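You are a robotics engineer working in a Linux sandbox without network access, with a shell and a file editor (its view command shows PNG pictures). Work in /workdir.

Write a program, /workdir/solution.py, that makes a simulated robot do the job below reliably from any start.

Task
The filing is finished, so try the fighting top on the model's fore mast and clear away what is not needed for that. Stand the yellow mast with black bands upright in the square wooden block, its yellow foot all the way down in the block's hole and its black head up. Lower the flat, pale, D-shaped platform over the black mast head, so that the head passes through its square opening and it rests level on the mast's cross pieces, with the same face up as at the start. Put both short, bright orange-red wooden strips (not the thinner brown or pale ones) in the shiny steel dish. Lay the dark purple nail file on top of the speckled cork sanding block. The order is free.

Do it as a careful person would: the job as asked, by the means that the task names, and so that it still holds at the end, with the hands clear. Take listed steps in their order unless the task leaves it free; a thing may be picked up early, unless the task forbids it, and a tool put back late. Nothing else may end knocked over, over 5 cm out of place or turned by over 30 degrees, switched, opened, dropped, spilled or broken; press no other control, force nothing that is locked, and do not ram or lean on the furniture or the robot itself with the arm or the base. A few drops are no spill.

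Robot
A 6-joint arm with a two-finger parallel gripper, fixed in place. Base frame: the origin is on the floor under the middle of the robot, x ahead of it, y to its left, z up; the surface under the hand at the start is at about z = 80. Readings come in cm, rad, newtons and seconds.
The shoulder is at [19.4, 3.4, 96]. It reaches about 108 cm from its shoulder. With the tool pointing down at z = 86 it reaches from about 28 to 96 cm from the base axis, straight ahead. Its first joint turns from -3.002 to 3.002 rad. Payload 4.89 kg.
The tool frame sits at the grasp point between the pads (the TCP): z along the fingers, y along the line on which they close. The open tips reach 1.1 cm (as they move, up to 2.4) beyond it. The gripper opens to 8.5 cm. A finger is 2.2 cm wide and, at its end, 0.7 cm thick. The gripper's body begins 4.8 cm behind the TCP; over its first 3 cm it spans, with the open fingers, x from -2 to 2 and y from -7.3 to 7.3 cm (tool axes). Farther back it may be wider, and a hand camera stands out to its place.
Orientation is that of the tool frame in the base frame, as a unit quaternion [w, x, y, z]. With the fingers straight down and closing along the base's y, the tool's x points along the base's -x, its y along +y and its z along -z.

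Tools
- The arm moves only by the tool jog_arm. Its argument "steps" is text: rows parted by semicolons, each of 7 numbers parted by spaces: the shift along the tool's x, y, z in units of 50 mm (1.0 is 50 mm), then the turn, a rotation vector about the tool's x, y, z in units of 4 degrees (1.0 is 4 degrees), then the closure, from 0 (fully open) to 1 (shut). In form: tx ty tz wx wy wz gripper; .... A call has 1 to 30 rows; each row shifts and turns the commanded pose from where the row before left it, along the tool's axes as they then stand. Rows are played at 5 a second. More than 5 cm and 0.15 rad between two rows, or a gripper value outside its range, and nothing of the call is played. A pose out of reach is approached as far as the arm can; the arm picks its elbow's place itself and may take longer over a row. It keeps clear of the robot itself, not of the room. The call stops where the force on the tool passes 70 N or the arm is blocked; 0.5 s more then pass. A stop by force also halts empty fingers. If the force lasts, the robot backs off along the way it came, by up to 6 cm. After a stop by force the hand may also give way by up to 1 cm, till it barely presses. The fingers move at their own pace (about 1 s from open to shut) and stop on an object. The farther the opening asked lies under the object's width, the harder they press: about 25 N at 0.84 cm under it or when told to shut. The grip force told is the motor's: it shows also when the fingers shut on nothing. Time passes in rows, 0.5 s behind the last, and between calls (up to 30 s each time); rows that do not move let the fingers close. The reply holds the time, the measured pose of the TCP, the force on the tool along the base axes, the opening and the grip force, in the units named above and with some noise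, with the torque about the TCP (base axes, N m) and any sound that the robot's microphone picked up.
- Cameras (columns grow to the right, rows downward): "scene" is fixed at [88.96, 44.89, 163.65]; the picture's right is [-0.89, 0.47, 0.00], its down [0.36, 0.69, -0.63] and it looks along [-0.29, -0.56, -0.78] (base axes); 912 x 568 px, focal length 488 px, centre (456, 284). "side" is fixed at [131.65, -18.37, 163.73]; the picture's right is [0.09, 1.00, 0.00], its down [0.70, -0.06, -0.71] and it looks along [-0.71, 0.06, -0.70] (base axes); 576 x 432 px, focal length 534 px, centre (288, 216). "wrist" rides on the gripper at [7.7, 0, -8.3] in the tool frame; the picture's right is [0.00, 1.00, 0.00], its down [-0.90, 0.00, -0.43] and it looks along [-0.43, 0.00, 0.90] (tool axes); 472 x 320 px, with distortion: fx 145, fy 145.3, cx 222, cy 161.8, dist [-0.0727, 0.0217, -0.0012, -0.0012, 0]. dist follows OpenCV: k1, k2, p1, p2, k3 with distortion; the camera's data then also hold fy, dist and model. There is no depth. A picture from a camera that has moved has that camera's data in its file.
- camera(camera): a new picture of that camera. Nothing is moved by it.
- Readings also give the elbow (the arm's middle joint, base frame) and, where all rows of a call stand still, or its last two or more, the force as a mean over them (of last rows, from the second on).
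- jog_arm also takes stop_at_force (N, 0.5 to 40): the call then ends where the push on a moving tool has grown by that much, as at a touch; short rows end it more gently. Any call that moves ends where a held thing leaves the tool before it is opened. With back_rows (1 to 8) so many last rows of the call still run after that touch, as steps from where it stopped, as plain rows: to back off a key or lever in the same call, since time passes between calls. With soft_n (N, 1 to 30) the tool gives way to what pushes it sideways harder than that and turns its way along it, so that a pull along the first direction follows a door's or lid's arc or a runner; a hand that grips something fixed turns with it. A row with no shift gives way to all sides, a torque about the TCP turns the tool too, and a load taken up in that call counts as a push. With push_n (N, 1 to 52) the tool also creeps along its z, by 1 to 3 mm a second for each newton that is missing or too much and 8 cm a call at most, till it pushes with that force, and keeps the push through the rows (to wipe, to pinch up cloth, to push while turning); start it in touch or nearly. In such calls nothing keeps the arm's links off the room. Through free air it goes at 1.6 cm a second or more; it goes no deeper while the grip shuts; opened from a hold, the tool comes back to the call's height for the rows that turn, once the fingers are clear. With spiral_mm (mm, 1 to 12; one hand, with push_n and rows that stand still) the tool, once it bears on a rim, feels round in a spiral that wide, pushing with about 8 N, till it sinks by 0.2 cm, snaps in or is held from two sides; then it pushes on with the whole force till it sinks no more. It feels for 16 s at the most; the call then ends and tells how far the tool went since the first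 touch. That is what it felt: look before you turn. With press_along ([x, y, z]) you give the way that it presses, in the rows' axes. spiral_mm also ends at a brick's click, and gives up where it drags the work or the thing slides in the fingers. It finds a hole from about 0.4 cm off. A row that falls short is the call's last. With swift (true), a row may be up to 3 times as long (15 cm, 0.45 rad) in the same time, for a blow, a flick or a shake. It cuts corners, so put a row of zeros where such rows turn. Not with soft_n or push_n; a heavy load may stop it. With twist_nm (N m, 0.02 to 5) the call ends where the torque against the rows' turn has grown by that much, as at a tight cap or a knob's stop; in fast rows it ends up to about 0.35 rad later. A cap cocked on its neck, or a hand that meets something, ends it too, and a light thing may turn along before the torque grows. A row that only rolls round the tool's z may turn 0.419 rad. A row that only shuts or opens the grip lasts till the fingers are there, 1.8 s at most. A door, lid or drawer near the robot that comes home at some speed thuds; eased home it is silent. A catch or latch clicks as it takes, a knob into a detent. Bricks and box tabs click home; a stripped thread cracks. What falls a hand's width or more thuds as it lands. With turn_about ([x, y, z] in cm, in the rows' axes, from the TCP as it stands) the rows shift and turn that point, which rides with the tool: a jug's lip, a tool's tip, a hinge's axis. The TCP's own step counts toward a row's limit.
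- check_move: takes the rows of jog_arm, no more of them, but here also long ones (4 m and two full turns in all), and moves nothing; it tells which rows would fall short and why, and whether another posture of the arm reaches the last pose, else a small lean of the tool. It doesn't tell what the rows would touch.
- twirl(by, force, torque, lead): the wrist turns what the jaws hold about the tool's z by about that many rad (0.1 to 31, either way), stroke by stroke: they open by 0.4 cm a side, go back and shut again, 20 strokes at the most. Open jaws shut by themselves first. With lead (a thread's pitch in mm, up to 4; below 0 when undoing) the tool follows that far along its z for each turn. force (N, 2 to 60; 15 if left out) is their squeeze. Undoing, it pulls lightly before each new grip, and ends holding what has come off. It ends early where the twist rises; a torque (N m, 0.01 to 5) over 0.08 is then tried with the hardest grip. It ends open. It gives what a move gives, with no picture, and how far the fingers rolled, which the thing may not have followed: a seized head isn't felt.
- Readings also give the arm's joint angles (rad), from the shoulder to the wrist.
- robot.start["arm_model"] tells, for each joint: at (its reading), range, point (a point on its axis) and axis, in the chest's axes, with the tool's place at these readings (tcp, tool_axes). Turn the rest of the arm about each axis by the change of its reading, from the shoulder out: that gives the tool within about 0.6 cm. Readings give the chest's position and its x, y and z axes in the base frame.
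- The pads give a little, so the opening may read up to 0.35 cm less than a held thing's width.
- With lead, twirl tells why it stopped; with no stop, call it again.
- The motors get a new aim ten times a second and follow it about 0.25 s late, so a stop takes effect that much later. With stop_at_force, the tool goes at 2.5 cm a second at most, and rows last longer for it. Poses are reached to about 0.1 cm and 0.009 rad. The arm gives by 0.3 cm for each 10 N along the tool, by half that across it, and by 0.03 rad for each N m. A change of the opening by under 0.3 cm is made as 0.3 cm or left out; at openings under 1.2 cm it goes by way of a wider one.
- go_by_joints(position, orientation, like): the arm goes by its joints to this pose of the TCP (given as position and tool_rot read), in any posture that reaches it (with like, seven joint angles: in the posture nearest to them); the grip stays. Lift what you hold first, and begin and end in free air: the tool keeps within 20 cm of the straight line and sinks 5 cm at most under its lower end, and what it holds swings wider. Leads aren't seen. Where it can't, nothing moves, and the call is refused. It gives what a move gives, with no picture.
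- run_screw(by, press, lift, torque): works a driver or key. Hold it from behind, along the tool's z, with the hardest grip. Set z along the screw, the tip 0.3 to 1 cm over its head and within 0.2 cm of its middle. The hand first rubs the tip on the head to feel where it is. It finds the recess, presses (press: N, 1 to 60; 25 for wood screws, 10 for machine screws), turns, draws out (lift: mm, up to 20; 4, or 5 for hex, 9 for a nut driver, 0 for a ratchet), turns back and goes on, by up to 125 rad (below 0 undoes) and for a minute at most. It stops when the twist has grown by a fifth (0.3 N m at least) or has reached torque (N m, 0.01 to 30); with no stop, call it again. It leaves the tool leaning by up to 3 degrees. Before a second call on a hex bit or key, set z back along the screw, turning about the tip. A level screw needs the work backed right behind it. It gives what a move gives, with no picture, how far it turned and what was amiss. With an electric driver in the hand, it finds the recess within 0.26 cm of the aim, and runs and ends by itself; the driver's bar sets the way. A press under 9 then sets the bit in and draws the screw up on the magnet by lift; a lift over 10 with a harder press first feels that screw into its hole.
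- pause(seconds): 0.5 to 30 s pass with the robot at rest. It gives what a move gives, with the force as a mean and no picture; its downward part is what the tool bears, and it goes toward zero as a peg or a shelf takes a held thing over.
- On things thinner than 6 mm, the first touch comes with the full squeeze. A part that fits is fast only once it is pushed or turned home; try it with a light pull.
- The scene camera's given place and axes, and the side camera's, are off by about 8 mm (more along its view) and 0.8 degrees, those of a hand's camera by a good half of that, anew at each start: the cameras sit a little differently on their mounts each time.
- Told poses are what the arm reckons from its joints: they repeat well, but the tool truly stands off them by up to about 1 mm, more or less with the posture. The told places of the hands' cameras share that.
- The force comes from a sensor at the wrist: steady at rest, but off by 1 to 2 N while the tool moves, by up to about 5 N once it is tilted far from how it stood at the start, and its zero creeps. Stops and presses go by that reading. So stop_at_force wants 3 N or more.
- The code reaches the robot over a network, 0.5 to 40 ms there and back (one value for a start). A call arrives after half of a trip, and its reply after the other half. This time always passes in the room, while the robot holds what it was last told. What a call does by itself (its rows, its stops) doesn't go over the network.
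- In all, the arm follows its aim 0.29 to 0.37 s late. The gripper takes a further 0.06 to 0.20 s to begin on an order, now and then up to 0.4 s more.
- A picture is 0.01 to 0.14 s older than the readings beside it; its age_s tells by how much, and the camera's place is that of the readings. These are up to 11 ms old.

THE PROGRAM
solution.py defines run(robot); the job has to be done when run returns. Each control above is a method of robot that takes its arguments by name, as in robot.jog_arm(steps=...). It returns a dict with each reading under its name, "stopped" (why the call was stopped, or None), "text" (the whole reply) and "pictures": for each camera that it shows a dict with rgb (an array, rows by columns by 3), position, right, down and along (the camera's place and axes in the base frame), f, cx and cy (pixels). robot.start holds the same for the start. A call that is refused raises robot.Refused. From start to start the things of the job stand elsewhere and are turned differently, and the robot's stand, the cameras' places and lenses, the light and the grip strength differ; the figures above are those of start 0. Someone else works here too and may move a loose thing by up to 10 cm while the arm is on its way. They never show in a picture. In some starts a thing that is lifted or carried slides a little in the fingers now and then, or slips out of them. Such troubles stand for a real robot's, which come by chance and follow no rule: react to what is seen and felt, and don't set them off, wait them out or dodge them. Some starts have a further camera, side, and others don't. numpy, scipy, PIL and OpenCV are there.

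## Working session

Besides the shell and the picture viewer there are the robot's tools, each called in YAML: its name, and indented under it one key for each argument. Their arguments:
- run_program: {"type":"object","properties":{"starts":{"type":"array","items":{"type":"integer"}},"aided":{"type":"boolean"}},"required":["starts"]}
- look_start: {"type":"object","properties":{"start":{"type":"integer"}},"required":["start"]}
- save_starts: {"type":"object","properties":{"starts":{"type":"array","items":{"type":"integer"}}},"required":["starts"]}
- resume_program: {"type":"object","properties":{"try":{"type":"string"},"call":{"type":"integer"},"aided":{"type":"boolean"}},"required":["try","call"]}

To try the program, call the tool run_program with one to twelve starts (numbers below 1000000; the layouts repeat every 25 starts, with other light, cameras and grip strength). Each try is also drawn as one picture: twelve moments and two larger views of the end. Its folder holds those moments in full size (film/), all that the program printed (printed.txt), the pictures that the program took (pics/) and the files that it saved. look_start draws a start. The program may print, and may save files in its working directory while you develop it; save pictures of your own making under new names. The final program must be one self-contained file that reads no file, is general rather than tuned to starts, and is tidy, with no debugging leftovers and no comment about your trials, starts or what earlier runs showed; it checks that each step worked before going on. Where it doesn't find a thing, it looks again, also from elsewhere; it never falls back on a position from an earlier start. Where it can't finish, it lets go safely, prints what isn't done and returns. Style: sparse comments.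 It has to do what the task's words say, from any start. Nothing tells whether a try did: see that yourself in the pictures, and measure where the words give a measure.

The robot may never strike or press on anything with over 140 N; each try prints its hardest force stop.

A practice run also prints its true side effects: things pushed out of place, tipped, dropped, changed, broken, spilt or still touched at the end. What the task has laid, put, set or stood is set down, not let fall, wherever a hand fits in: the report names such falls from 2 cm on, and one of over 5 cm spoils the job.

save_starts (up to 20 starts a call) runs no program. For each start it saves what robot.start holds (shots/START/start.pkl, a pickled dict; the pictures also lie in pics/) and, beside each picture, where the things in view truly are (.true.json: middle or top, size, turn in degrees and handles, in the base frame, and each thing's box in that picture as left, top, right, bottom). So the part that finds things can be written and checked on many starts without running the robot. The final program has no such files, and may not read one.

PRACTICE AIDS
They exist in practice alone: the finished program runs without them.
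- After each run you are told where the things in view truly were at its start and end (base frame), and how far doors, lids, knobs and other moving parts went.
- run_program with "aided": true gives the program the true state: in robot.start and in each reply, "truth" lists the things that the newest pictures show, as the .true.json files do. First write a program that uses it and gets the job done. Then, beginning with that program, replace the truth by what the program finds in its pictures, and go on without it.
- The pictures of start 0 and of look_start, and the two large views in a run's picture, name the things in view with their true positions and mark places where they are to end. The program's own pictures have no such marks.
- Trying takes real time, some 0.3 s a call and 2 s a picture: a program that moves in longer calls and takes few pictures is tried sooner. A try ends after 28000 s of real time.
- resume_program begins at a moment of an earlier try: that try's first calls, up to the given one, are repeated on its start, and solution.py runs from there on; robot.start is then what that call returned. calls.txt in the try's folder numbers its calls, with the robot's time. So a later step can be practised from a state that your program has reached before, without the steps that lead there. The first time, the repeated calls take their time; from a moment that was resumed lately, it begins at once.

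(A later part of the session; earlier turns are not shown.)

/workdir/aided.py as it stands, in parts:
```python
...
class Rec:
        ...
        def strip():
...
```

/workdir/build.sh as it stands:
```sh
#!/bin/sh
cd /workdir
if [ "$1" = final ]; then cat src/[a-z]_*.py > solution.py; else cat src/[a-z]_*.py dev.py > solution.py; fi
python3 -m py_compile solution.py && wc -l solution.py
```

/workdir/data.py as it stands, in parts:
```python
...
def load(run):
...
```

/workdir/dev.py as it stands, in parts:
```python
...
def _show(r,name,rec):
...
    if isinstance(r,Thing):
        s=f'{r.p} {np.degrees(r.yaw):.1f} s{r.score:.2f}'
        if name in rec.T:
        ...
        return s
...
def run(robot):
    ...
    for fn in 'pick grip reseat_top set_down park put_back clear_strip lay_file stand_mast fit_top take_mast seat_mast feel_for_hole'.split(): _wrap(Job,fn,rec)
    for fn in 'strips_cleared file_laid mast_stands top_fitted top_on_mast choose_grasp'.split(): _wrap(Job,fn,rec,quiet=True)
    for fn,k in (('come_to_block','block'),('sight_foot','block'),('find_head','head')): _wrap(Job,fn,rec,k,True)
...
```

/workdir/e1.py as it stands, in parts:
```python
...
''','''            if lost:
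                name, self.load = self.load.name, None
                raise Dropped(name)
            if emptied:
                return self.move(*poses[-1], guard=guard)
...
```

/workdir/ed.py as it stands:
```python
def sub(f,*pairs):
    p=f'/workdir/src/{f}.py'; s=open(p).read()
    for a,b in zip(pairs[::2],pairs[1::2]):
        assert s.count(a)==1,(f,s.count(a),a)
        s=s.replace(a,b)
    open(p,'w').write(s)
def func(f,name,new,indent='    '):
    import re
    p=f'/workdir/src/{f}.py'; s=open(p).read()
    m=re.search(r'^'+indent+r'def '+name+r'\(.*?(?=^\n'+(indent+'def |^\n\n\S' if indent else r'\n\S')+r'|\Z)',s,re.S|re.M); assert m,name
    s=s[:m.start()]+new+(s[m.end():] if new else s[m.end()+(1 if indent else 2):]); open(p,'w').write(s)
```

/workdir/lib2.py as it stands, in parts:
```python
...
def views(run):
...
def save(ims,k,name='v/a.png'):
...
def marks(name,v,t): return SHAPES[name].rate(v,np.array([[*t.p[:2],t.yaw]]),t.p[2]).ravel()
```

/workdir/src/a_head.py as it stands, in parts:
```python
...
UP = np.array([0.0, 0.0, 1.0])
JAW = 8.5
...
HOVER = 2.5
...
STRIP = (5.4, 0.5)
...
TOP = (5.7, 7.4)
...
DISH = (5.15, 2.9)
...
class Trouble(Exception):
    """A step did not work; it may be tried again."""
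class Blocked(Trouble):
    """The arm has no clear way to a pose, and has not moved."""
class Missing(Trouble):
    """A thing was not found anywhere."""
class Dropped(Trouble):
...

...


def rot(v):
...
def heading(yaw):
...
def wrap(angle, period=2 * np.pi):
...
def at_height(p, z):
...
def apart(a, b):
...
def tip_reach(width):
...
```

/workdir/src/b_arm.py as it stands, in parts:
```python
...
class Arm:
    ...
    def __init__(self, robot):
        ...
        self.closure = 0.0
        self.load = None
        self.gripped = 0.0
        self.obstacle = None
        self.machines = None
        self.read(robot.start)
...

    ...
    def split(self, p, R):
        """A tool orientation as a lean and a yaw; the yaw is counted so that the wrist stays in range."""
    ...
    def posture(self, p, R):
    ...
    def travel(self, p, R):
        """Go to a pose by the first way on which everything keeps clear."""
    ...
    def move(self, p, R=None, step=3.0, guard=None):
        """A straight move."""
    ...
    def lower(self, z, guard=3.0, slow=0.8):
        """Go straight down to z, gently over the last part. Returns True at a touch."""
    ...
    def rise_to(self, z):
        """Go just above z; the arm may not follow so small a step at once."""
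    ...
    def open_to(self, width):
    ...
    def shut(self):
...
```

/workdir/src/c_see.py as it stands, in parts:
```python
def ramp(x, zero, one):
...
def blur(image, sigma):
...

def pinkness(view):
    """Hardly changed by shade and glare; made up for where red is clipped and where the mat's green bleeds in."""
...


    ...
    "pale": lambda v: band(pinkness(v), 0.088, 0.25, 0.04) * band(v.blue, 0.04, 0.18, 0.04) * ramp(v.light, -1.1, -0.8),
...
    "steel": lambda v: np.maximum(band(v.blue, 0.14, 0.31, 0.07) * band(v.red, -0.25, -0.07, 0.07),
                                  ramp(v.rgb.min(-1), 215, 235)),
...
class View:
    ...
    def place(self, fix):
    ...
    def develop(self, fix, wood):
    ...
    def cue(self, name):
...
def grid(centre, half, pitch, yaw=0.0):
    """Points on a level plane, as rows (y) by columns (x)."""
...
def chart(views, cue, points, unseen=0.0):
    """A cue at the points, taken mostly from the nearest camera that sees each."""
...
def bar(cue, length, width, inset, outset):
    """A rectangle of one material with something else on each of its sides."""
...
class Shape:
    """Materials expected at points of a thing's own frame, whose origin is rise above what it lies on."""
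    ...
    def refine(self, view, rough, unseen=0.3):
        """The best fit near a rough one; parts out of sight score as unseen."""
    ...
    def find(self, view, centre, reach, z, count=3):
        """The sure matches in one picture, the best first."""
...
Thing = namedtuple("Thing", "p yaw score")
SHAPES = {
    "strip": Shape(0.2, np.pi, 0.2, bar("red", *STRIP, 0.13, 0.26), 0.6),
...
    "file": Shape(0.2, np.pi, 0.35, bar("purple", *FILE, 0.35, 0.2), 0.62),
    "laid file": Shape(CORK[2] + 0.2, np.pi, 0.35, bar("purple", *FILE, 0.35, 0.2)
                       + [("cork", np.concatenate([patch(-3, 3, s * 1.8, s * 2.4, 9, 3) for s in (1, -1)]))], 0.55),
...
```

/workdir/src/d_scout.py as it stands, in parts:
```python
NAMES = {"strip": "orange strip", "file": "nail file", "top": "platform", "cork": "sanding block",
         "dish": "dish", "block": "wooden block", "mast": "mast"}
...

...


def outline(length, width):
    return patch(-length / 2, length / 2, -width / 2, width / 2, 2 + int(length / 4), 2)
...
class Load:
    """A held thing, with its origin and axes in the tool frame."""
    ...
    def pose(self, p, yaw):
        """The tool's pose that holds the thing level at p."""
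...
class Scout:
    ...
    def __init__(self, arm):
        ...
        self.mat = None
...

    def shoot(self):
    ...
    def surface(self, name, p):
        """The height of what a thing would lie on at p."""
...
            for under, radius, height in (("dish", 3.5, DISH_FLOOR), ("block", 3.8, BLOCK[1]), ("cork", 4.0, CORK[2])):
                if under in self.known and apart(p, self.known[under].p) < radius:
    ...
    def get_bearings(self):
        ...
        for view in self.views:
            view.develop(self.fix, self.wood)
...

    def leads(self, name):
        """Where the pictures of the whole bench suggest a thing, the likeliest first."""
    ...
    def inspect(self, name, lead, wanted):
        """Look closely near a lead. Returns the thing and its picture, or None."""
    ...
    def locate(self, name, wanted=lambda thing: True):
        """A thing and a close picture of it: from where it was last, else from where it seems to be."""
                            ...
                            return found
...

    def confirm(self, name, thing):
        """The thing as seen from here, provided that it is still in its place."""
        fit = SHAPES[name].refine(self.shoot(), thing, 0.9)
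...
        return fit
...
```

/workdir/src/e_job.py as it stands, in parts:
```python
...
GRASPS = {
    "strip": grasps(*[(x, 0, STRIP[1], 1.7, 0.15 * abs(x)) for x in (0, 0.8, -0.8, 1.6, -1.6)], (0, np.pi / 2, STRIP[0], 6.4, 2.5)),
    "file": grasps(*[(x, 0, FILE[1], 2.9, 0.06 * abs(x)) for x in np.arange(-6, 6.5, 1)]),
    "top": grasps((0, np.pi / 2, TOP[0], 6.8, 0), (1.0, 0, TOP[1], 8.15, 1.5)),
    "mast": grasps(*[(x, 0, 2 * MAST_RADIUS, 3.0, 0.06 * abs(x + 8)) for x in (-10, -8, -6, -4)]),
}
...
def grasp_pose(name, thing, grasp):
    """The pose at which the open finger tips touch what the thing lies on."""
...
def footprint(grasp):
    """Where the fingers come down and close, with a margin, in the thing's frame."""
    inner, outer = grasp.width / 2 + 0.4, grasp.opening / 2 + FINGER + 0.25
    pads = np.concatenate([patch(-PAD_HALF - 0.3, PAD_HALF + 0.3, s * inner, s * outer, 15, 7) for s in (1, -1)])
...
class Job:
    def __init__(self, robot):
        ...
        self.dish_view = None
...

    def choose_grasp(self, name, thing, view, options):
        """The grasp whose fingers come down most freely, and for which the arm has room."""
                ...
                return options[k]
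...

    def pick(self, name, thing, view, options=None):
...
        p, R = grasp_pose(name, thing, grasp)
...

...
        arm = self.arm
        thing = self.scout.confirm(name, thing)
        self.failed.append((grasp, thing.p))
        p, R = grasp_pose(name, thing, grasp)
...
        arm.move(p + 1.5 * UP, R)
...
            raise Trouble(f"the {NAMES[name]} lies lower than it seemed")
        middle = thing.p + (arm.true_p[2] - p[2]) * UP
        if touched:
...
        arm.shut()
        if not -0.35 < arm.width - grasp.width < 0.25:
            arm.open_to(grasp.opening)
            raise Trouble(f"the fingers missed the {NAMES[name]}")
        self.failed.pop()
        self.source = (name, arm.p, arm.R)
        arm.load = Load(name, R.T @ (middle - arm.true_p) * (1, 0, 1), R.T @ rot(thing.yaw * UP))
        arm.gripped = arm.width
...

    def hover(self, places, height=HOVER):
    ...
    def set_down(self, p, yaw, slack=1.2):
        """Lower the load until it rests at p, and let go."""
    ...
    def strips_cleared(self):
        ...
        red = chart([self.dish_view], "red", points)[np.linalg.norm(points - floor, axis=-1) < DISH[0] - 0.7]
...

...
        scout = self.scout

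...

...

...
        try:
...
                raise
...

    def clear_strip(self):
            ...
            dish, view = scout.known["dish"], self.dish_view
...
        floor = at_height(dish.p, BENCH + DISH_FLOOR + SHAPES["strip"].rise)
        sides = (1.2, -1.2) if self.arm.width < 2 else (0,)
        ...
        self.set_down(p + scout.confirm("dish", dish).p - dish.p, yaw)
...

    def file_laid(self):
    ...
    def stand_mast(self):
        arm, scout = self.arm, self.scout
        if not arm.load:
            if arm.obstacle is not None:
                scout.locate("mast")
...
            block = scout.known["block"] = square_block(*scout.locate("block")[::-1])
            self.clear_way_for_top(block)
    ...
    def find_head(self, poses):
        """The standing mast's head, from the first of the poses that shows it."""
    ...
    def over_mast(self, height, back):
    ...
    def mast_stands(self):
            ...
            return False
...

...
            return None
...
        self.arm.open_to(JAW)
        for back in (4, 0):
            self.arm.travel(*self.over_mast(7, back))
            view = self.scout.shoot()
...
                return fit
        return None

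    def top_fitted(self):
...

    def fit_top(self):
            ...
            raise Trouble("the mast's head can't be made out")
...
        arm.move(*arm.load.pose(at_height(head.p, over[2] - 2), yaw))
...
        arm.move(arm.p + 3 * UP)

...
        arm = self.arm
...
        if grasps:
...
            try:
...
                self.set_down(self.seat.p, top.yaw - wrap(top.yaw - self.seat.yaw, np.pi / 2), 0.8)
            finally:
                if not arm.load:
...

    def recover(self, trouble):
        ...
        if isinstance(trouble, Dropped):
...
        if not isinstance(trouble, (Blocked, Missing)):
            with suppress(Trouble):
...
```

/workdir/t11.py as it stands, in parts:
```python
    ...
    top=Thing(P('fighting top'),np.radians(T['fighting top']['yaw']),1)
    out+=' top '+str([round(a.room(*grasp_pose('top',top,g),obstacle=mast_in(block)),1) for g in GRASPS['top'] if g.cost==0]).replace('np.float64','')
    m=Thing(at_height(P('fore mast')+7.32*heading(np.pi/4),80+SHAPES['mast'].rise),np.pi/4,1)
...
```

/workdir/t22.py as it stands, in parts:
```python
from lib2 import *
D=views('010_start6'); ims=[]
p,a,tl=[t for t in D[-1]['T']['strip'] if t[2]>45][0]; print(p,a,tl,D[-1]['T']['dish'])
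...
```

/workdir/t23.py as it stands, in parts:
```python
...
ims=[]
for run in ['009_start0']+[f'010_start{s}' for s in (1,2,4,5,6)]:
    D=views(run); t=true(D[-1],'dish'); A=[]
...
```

View /workdir/v/a.png

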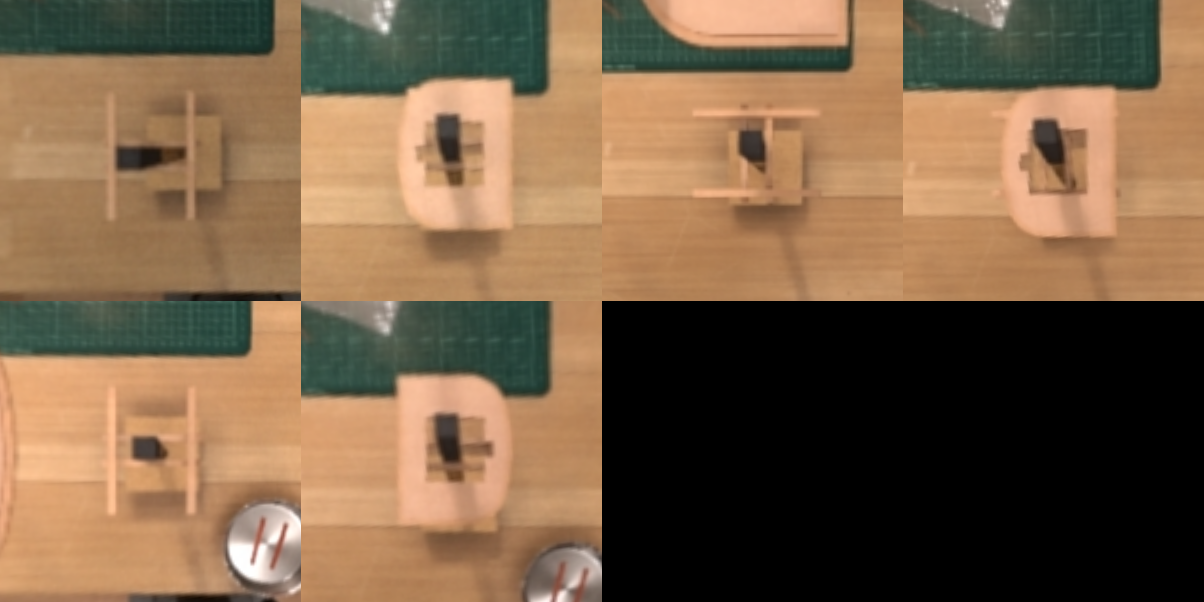

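```bash
cd /workdir && cat > e5.py <<'E'
from ed import *
sub('b_arm',
'''                name, self.load = self.load.name, None
                raise Dropped(name)
''','''                self.load = None
                row = np.argmin([np.linalg.norm(spot - self.true_p) for spot, _ in part])
                raise Dropped(part[max(row - 2, 0)][0])
''')
sub('a_head',
'''    """What was carried is no longer in the fingers."""
''','''    """What was carried left the fingers near a place."""

    def __init__(self, place):
        super().__init__("it slipped out of the fingers")
        self.place = place
''')
sub('c_see',
'''    "steel": lambda v''','''    "pink": lambda v: ramp(pinkness(v), 0.035, 0.085),
    "steel": lambda v''',
'''    "file": Shape(0.2, np.pi, 0.35''','''    "fallen strip": Shape(0.25, np.pi, 0.2, bar("pink", STRIP[0], 0.4, 0.15, 0.45), 0.6),
    "file": Shape(0.2, np.pi, 0.35''')
sub('d_scout',
'''def outline(length, width):''','''def kind(name):
    return name.split()[-1]


def outline(length, width):''',
'''        if name in ("strip", "file", "top"):
            for under''','''        if kind(name) in ("strip", "file", "top"):
            for under''',
'''        raise Missing(f"the {NAMES[name]} was not found")''','''        raise Missing(f"the {NAMES[kind(name)]} was not found")''',
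'''        if fit.score < SHAPES[name].enough - 0.05 or apart(fit.p, thing.p) > 1.2:
            raise Trouble(f"the {NAMES[name]} is not where it was")''','''        if fit.score < 0.45 or apart(fit.p, thing.p) > 1.2:
            raise Trouble(f"the {NAMES[kind(name)]} is not where it was")''',
'''        self.views, self.known = [], {}''','''        self.views, self.first_views, self.known = [], [], {}''',
'''            view.develop(self.fix, self.wood)

''','''            view.develop(self.fix, self.wood)
        self.first_views = self.views

''')
sub('e_job',
'''for x in (0, 0.8, -0.8, 1.6, -1.6)], (0, np.pi / 2, STRIP[0], 6.4, 1.0)),''','''for x in (0, 0.8, -0.8, 1.6, -1.6)], (0, np.pi / 2, STRIP[0], 6.4, 2.5)),''',
'(1.0, 0, TOP[1], 8.3, 0.3))','(1.0, 0, TOP[1], 8.15, 1.5))',
'inner, outer = grasp.width / 2 + 0.3,','inner, outer = grasp.width / 2 + 0.4,',
'''        self.laid = self.standing = self.seated = None
''','''        self.strips_laid, self.strip_fell = 0, False
        self.laid = self.standing = self.seat = None
        self.seated = False
''',
'''raise Blocked(f"the {NAMES[name]} is out of reach")''','''raise Blocked(f"the {NAMES[kind(name)]} is out of reach")''',
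'''        return red.sum() * 0.1 ** 2 > 1.5 * STRIP[0] * STRIP[1]
''','''        return red.sum() * 0.1 ** 2 > 1.28 * STRIP[0] * STRIP[1] or (self.strip_fell and self.strips_laid >= 2)

    def take_strip(self, dish):
        """A strip that fell may show a pale side; it is then known by lying where nothing lay before."""
        scout = self.scout

        def outside(strip):
            return apart(strip.p, dish.p) > DISH[0] - 0.7

        def new(strip):
            return outside(strip) and chart(scout.first_views, "pink", row(strip.p, heading(strip.yaw), 2.2)).mean() < 0.5

        if "fallen strip" in scout.known:
            lead = scout.known.pop("fallen strip")
            if found := scout.inspect("fallen strip", lead, new):
                return self.pick("fallen strip", *found)
        try:
            found = "strip", *scout.locate("strip", outside)
        except Missing:
            if not self.strip_fell:
                raise
            found = "fallen strip", *scout.locate("fallen strip", new)
        self.pick(*found)
''',
'''            self.pick("strip", *scout.locate("strip", lambda strip: apart(strip.p, dish.p) > DISH[0] - 0.7))
''','''            self.take_strip(dish)
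''',
'''        scout.known.pop("strip")
''','''        self.strips_laid += 1
        for name in ("strip", "fallen strip"):
            scout.known.pop(name, None)
''',
'arm.obstacle = self.standing = self.seated = None','arm.obstacle = self.standing = self.seat = None',
'''        return self.top_fitted() or bool(self.find_head(self.over_mast(7, back) for back in (6.5, 8.0, 5.0)))
''','''        return bool(self.top_on_mast() or self.find_head(self.over_mast(7, back) for back in (6.5, 8.0, 5.0)))
''',
'''        if not arm.load:
            self.pick("top", *self.scout.locate("top"))
''','''        if not arm.load:
            if top := self.top_on_mast():
                return self.reseat_top(top)
            self.pick("top", *self.scout.locate("top"))
''',
'''        self.seated = Thing(at_height(head.p, trees[2]), yaw, 1)
        arm.move(*arm.load.pose(at_height(head.p, over[2] - 2), yaw))
        self.set_down(self.seated.p, yaw, 0.8)
        arm.move(arm.p + 3 * UP)
''','''        self.seat, self.seated = Thing(at_height(head.p, trees[2]), yaw, 1), False
        arm.move(*arm.load.pose(at_height(head.p, over[2] - 2), yaw))
        self.set_down(self.seat.p, yaw, 0.8)
        self.seated = True
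        arm.move(arm.p + 3 * UP)

    def reseat_top(self, top):
        """Take the platform where it slipped onto the cross pieces, and set it down squarely."""
        arm = self.arm
        self.seated = True
        grasps = [grasp for grasp in GRASPS["top"] if grasp.cost == 0 and arm.posture(*grasp_pose("top", top, grasp)) is not None]
        if grasps:
            p, R = grasp_pose("top", top, grasps[0])
            arm.open_to(grasps[0].opening)
            arm.travel(p + 10 * UP, R)
            try:
                arm.move(p + HOVER * UP)
                self.grip("top", top, grasps[0], lift=1.2, depth=0.0)
                self.set_down(self.seat.p, self.seat.yaw + wrap(top.yaw - self.seat.yaw, np.pi / 2) * 0 + 0, 0.8)
            finally:
                if not arm.load:
                    arm.move(at_height(arm.p, p[2] + 10))
''',
'''            self.scout.known[self.source[0]] = Thing(arm.p, 0.0, 0)
''','''            name = self.source[0]
            self.strip_fell |= name == "strip"
            self.scout.known["fallen strip" if name == "strip" else name] = Thing(trouble.place, 0.0, 0)
''')
sub('e_job','self.seat.yaw + wrap(top.yaw - self.seat.yaw, np.pi / 2) * 0 + 0','top.yaw - wrap(top.yaw - self.seat.yaw, np.pi / 2)')
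func('e_job','pick','''    def pick(self, name, thing, view, options=None):
        grasp = self.choose_grasp(name, thing, view, options or GRASPS[kind(name)])
        p, R = grasp_pose(name, thing, grasp)
        self.arm.open_to(grasp.opening)
        self.arm.travel(p + HOVER * UP, R)
        self.grip(name, thing, grasp)

    def grip(self, name, thing, grasp, lift=3.0, depth=1.0):
        """From just above a thing: feel as far as depth for what it lies on, close on it and lift it."""
        arm = self.arm
        thing = self.scout.confirm(name, thing)
        self.failed.append((grasp, thing.p))
        p, R = grasp_pose(name, thing, grasp)
        name = kind(name)
        arm.move(p + 1.5 * UP, R)
        touched = arm.lower(p[2] - depth, slow=depth + 0.6)
        if depth and not touched:
            raise Trouble(f"the {NAMES[name]} lies lower than it seemed")
        middle = thing.p + (arm.true_p[2] - p[2]) * UP
        if touched:
            arm.rise_to(arm.true_p[2] + tip_reach(grasp.width) - tip_reach(arm.width) + 0.05)
        arm.shut()
        if not -0.35 < arm.width - grasp.width < 0.25:
            arm.open_to(grasp.opening)
            raise Trouble(f"the fingers missed the {NAMES[name]}")
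        self.failed.pop()
        self.source = (name, arm.p, arm.R)
        arm.load = Load(name, R.T @ (middle - arm.true_p) * (1, 0, 1), R.T @ rot(thing.yaw * UP))
        arm.gripped = arm.width
        arm.move(arm.p + lift * UP)
''')
func('e_job','top_fitted','''    def top_on_mast(self):
        """The platform, if it is seen to lie round the mast's head."""
        if not self.seat:
            return None
        shape = SHAPES["top"]
        self.arm.open_to(JAW)
        for back in (4, 0):
            self.arm.travel(*self.over_mast(7, back))
            view = self.scout.shoot()
            fits = [shape.refine(view, self.seat)] + shape.find(view, self.seat.p, 2, self.seat.p[2], 1)
            fit = max(fits, key=lambda fit: fit.score)
            if fit.score > 0.5 and apart(fit.p, self.seat.p) < 1.6:
                return fit
        return None

    def top_fitted(self):
        return self.seated and bool(self.top_on_mast())
''')
E
python3 -W ignore e5.py && sed -i "s/'pick set_down park/'pick grip reseat_top set_down park/; s/strips_cleared file_laid mast_stands top_fitted/strips_cleared file_laid mast_stands top_fitted top_on_mast/" dev.py && sed -i "s/    if isinstance(r,Thing):/    name=name.split()[-1] if name else name\n&/" dev.py && ./build.sh && cat > t24.py <<'E'
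from lib2 import *
D=views('010_start6'); S=SHAPES['fallen strip']
p,a,tl=[t for t in D[-1]['T']['strip'] if t[2]>45][0]
first=[d['v'] for d in D[:8]]
for d in D[19:36]:
    v=d['v']
    F=S.find(v,at_height(v.p,0),40,80.25,6)
    print(d['i'],round(apart(v.p,p)),[(f.p[:2].round(1),round(f.score,2),round(apart(f.p,p),2),round(float(chart(first,'pink',row(f.p,heading(f.yaw),2.2)).mean()),2)) for f in F])
for run in ['009_start0']+[f'010_start{s}' for s in (1,2,4,5,6)]:
    D=views(run); d=[d for d in D if d['tag'].endswith('top_fitted')][-1]; v=d['v']; p,a,_=D[-1]['T']['top'][0]; t=Thing(at_height(p,105.2),a,1)
    print(run,marks('top',v,SHAPES['top'].refine(v,t)),SHAPES['top'].find(v,t.p,2,t.p[2],1))
E
python3 -W ignore t24.py | sed 's/np.float64//g; s/array//g'
```

```text
1518 solution.py
19 25 [(([ 41.1, -37.3]), np.float32(0.71), (6.78), 0.3)]
20 16 [(([ 65.9, -24.9]), np.float32(0.74), (31.49), 0.34), (([ 41.4, -36.9]), np.float32(0.69), (7.19), 0.31)]
21 43 [(([ 78.6, -47. ]), np.float32(0.92), (37.84), 0.93), (([ 81.7, -30.8]), np.float32(0.78), (42.91), 0.86), (([ 96.8, -20.7]), np.float32(0.72), (60.61), 0.94), (([ 94.2, -37.6]), np.float32(0.66), (53.69), 0.78), (([ 95.9, -19.9]), np.float32(0.61), (60.05), 0.72)]
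22 29 [(([ 81.8, -30.9]), np.float32(0.87), (43.0), 0.91), (([ 78.6, -47.1]), np.float32(0.86), (37.82), 0.96), (([ 72. , -32.2]), np.float32(0.72), (33.33), 0.88), (([ 67.6, -36.8]), np.float32(0.68), (27.7), 0.71), (([ 68.9, -27.6]), np.float32(0.6), (32.47), 0.77)]
23 71 [(([91.8, -6.5]), np.float32(0.61), (63.31), 0.12)]
24 37 [(([ 40.9, -44.3]), np.float32(0.87), (0.2), 0.01), (([ 62.2, -16.4]), np.float32(0.68), (34.93), 0.16)]
25 15 [(([60.1, -9.2]), np.float32(0.72), (39.87), 0.15), (([ 42.2, -36.5]), np.float32(0.65), (7.71), 0.39), (([ 44.8, -45.3]), np.float32(0.6), (4.07), 0.11)]
26 17 [(([ 65.7, -24.9]), np.float32(0.72), (31.37), 0.37), (([ 63.5, -38.7]), np.float32(0.7), (23.28), 0.35), (([ 40.8, -44. ]), np.float32(0.68), (0.14), 0.02), (([ 64. , -28.8]), np.float32(0.67), (27.71), 0.71), (([ 70.9, -35.1]), np.float32(0.63), (31.33), 0.89)]
27 43 [(([ 78.8, -47. ]), np.float32(0.88), (37.96), 0.97), (([ 81.7, -30.8]), np.float32(0.77), (42.95), 0.89), (([ 88.1, -15.4]), np.float32(0.68), (55.21), 0.66), (([ 88.6, -44.4]), np.float32(0.66), (47.69), 0.72), (([ 91.2, -41.4]), np.float32(0.63), (50.36), 0.7)]
28 63 [(([ 87.8, -15.8]), np.float32(0.69), (54.78), 0.79)]
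29 25 [(([ 41.3, -37.1]), np.float32(0.72), (7.02), 0.31)]
30 16 [(([ 41.4, -37. ]), np.float32(0.65), (7.14), 0.35), (([ 58.7, -33.2]), np.float32(0.62), (20.84), 0.17)]
31 63 [(([ 87.8, -15.8]), np.float32(0.68), (54.77), 0.72)]
32 72 [(([76.9, -1.8]), np.float32(0.78), (55.59), 0.28), (([91.3, -6. ]), np.float32(0.64), (63.19), 0.12)]
33 37 [(([ 40.9, -44.4]), np.float32(0.88), (0.34), 0.01), (([ 62.2, -16.4]), np.float32(0.64), (34.99), 0.17)]
34 14 [(([ 42.1, -36.5]), np.float32(0.74), (7.69), 0.41), (([ 41.8, -42.5]), np.float32(0.68), (1.83), 0.28), (([ 40.9, -44.2]), np.float32(0.67), (0.06), 0.01), (([ 53.3, -53.9]), np.float32(0.67), (15.79), 0.04)]
35 17 [(([ 65.7, -24.9]), np.float32(0.76), (31.4), 0.36), (([ 65. , -37.9]), np.float32(0.68), (24.87), 0.51), (([ 81.8, -31.2]), np.float32(0.68), (42.94), 0.91), (([ 40.8, -43.9]), np.float32(0.67), (0.2), 0.01), (([ 63.8, -28.8]), np.float32(0.62), (27.58), 0.67), (([ 70.8, -35.1]), np.float32(0.61), (31.22), 0.88)]
009_start0 [0.95 0.94 0.84 0.96] [Thing(p=([ 42.6, -28.1, 105.2]), yaw=(3.9293356602342198), score=np.float32(0.8442074))]
010_start1 [0.95 0.94 0.82 0.98] [Thing(p=([ 42.17, -28.26, 105.2 ]), yaw=(3.9273441064277153), score=np.float32(0.81036633))]
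010_start2 [0.95 0.92 0.75 0.95] [Thing(p=([ 41.86, -28.11, 105.2 ]), yaw=(3.905437014556161), score=np.float32(0.7391996))]
010_start4 [0.92 0.97 0.84 0.98] [Thing(p=([ 38.83, -24.87, 105.2 ]), yaw=(0.7926384149889607), score=np.float32(0.8292884))]
010_start5 [0.95 0.97 0.85 0.98] [Thing(p=([ 49.75, -28.08, 105.2 ]), yaw=(3.9293356602342198), score=np.float32(0.84000033))]
010_start6 [0.94 0.92 0.87 0.98] [Thing(p=([ 38.87, -24.67, 105.2 ]), yaw=(3.9373018754602396), score=np.float32(0.863962))]
```

```bash
cd /workdir && cat > e6.py <<'E'
from ed import *
sub('c_see',
'''    "pink": lambda v: ramp(pinkness(v), 0.035, 0.085),
''','''    "streak": lambda v: ramp(ridges(v.red + v.blue), 0.025, 0.06) * ramp(v.red + v.blue, -0.08, 0.0),
''',
'bar("pink", STRIP[0], 0.4, 0.15, 0.45), 0.6)','bar("streak", STRIP[0], 0.4, 0.15, 0.5), 0.62)',
'''def pinkness(view):''','''def ridges(image):
    return cv2.morphologyEx(blur(image, 0.8), cv2.MORPH_TOPHAT, cv2.getStructuringElement(cv2.MORPH_ELLIPSE, (17, 17)))


def pinkness(view):''')
sub('e_job','''            return outside(strip) and chart(scout.first_views, "pink", row(strip.p, heading(strip.yaw), 2.2)).mean() < 0.5
''','''            before = chart(scout.first_views, "streak", grid(strip.p, (2.2, 0.4), 0.2, strip.yaw))
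            return outside(strip) and before.mean(1).max() < 0.4
''')
E
python3 -W ignore e6.py; cat > t24.py <<'E'
from lib2 import *
D=views('010_start6'); S=SHAPES['fallen strip']
p,a,tl=[t for t in D[-1]['T']['strip'] if t[2]>45][0]
first=[d['v'] for d in D[:8]]; ims=[]
for d in D[19:31]:
    v=d['v']
    F=S.find(v,at_height(v.p,0),40,80.25,8)
    print(d['i'],round(apart(v.p,p)),' '.join(f"{f.p[:2].round()} s{f.score:.2f} d{apart(f.p,p):.1f} b{chart(first,'streak',grid(f.p,(2.2,0.4),0.2,f.yaw)).mean(1).max():.2f} |" for f in F))
    if d['i'] in (20,22): ims+=[v.rgb,v.cue('streak')*255]
save(ims,2)
E
python3 -W ignore t24.py
```

```text
19 25 [ 41. -44.] s0.85 d0.0 b0.01 |
20 16 [ 41. -44.] s0.90 d0.1 b0.01 | [ 66. -25.] s0.72 d31.7 b0.71 |
21 43 [ 79. -47.] s0.89 d37.8 b0.98 | [ 82. -31.] s0.81 d42.9 b0.93 | [ 75. -26.] s0.77 d38.2 b0.96 | [ 84. -40.] s0.75 d43.7 b0.62 | [108.  -2.] s0.69 d79.1 b0.73 | [108. -10.] s0.65 d75.4 b0.85 |
22 29 [ 79. -47.] s0.94 d38.0 b0.99 | [ 82. -31.] s0.93 d43.0 b0.97 | [ 70. -29.] s0.78 d33.2 b0.99 | [ 71. -33.] s0.73 d32.0 b0.99 | [ 68. -25.] s0.73 d33.8 b0.80 | [ 93. -46.] s0.73 d52.2 b0.89 | [ 85. -40.] s0.67 d43.8 b0.69 |
23 71 [54. -3.] s0.67 d43.4 b0.31 | [106.  -3.] s0.66 d77.0 b0.82 | [45.  8.] s0.65 d51.9 b0.03 |
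24 37 [ 35. -21.] s0.67 d23.8 b0.46 | [51. -8.] s0.65 d37.6 b0.43 | [ 48. -10.] s0.62 d34.6 b0.31 |
25 15 [ 41. -44.] s0.67 d0.1 b0.01 |
26 17 [ 66. -25.] s0.83 d31.3 b0.79 | [ 41. -44.] s0.80 d0.1 b0.01 | [ 82. -31.] s0.74 d43.1 b0.95 | [ 77. -61.] s0.69 d39.6 b0.64 | [ 64. -29.] s0.66 d27.5 b0.48 |
27 43 [ 79. -47.] s0.94 d38.0 b0.99 | [ 82. -31.] s0.89 d42.9 b0.96 | [ 66. -25.] s0.86 d31.2 b0.85 | [107.  -3.] s0.84 d77.6 b0.78 | [108. -10.] s0.74 d75.4 b0.86 | [ 88. -16.] s0.66 d55.1 b0.67 |
28 63 [106.  -8.] s0.68 d74.7 b0.74 | [113.   4.] s0.66 d86.8 b0.51 | [ 91. -22.] s0.64 d55.1 b0.38 | [108.  -6.] s0.63 d76.9 b0.17 |
29 25 [ 41. -44.] s0.90 d0.1 b0.01 | [ 19. -49.] s0.64 d22.5 b0.00 |
30 16 [ 41. -44.] s0.89 d0.0 b0.01 | [ 66. -25.] s0.80 d31.4 b0.75 |
```

View /workdir/v/a.png

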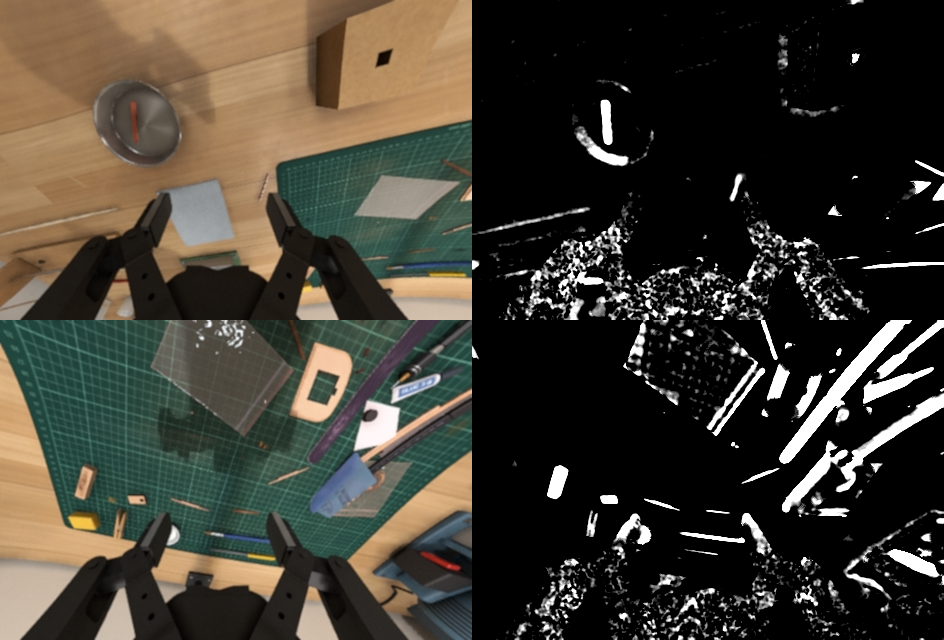

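```bash
cd /workdir && python3 -W ignore - <<'E'
from ed import *
sub('c_see','0.4, 0.15, 0.5), 0.62)','0.4, 0.15, 0.5), 0.7)')
sub('e_job','before.mean(1).max() < 0.4','before.mean(1).max() < 0.3')
E
./build.sh; python3 -m pyflakes solution.py 2>/dev/null | head
```

```text
1523 solution.py
```

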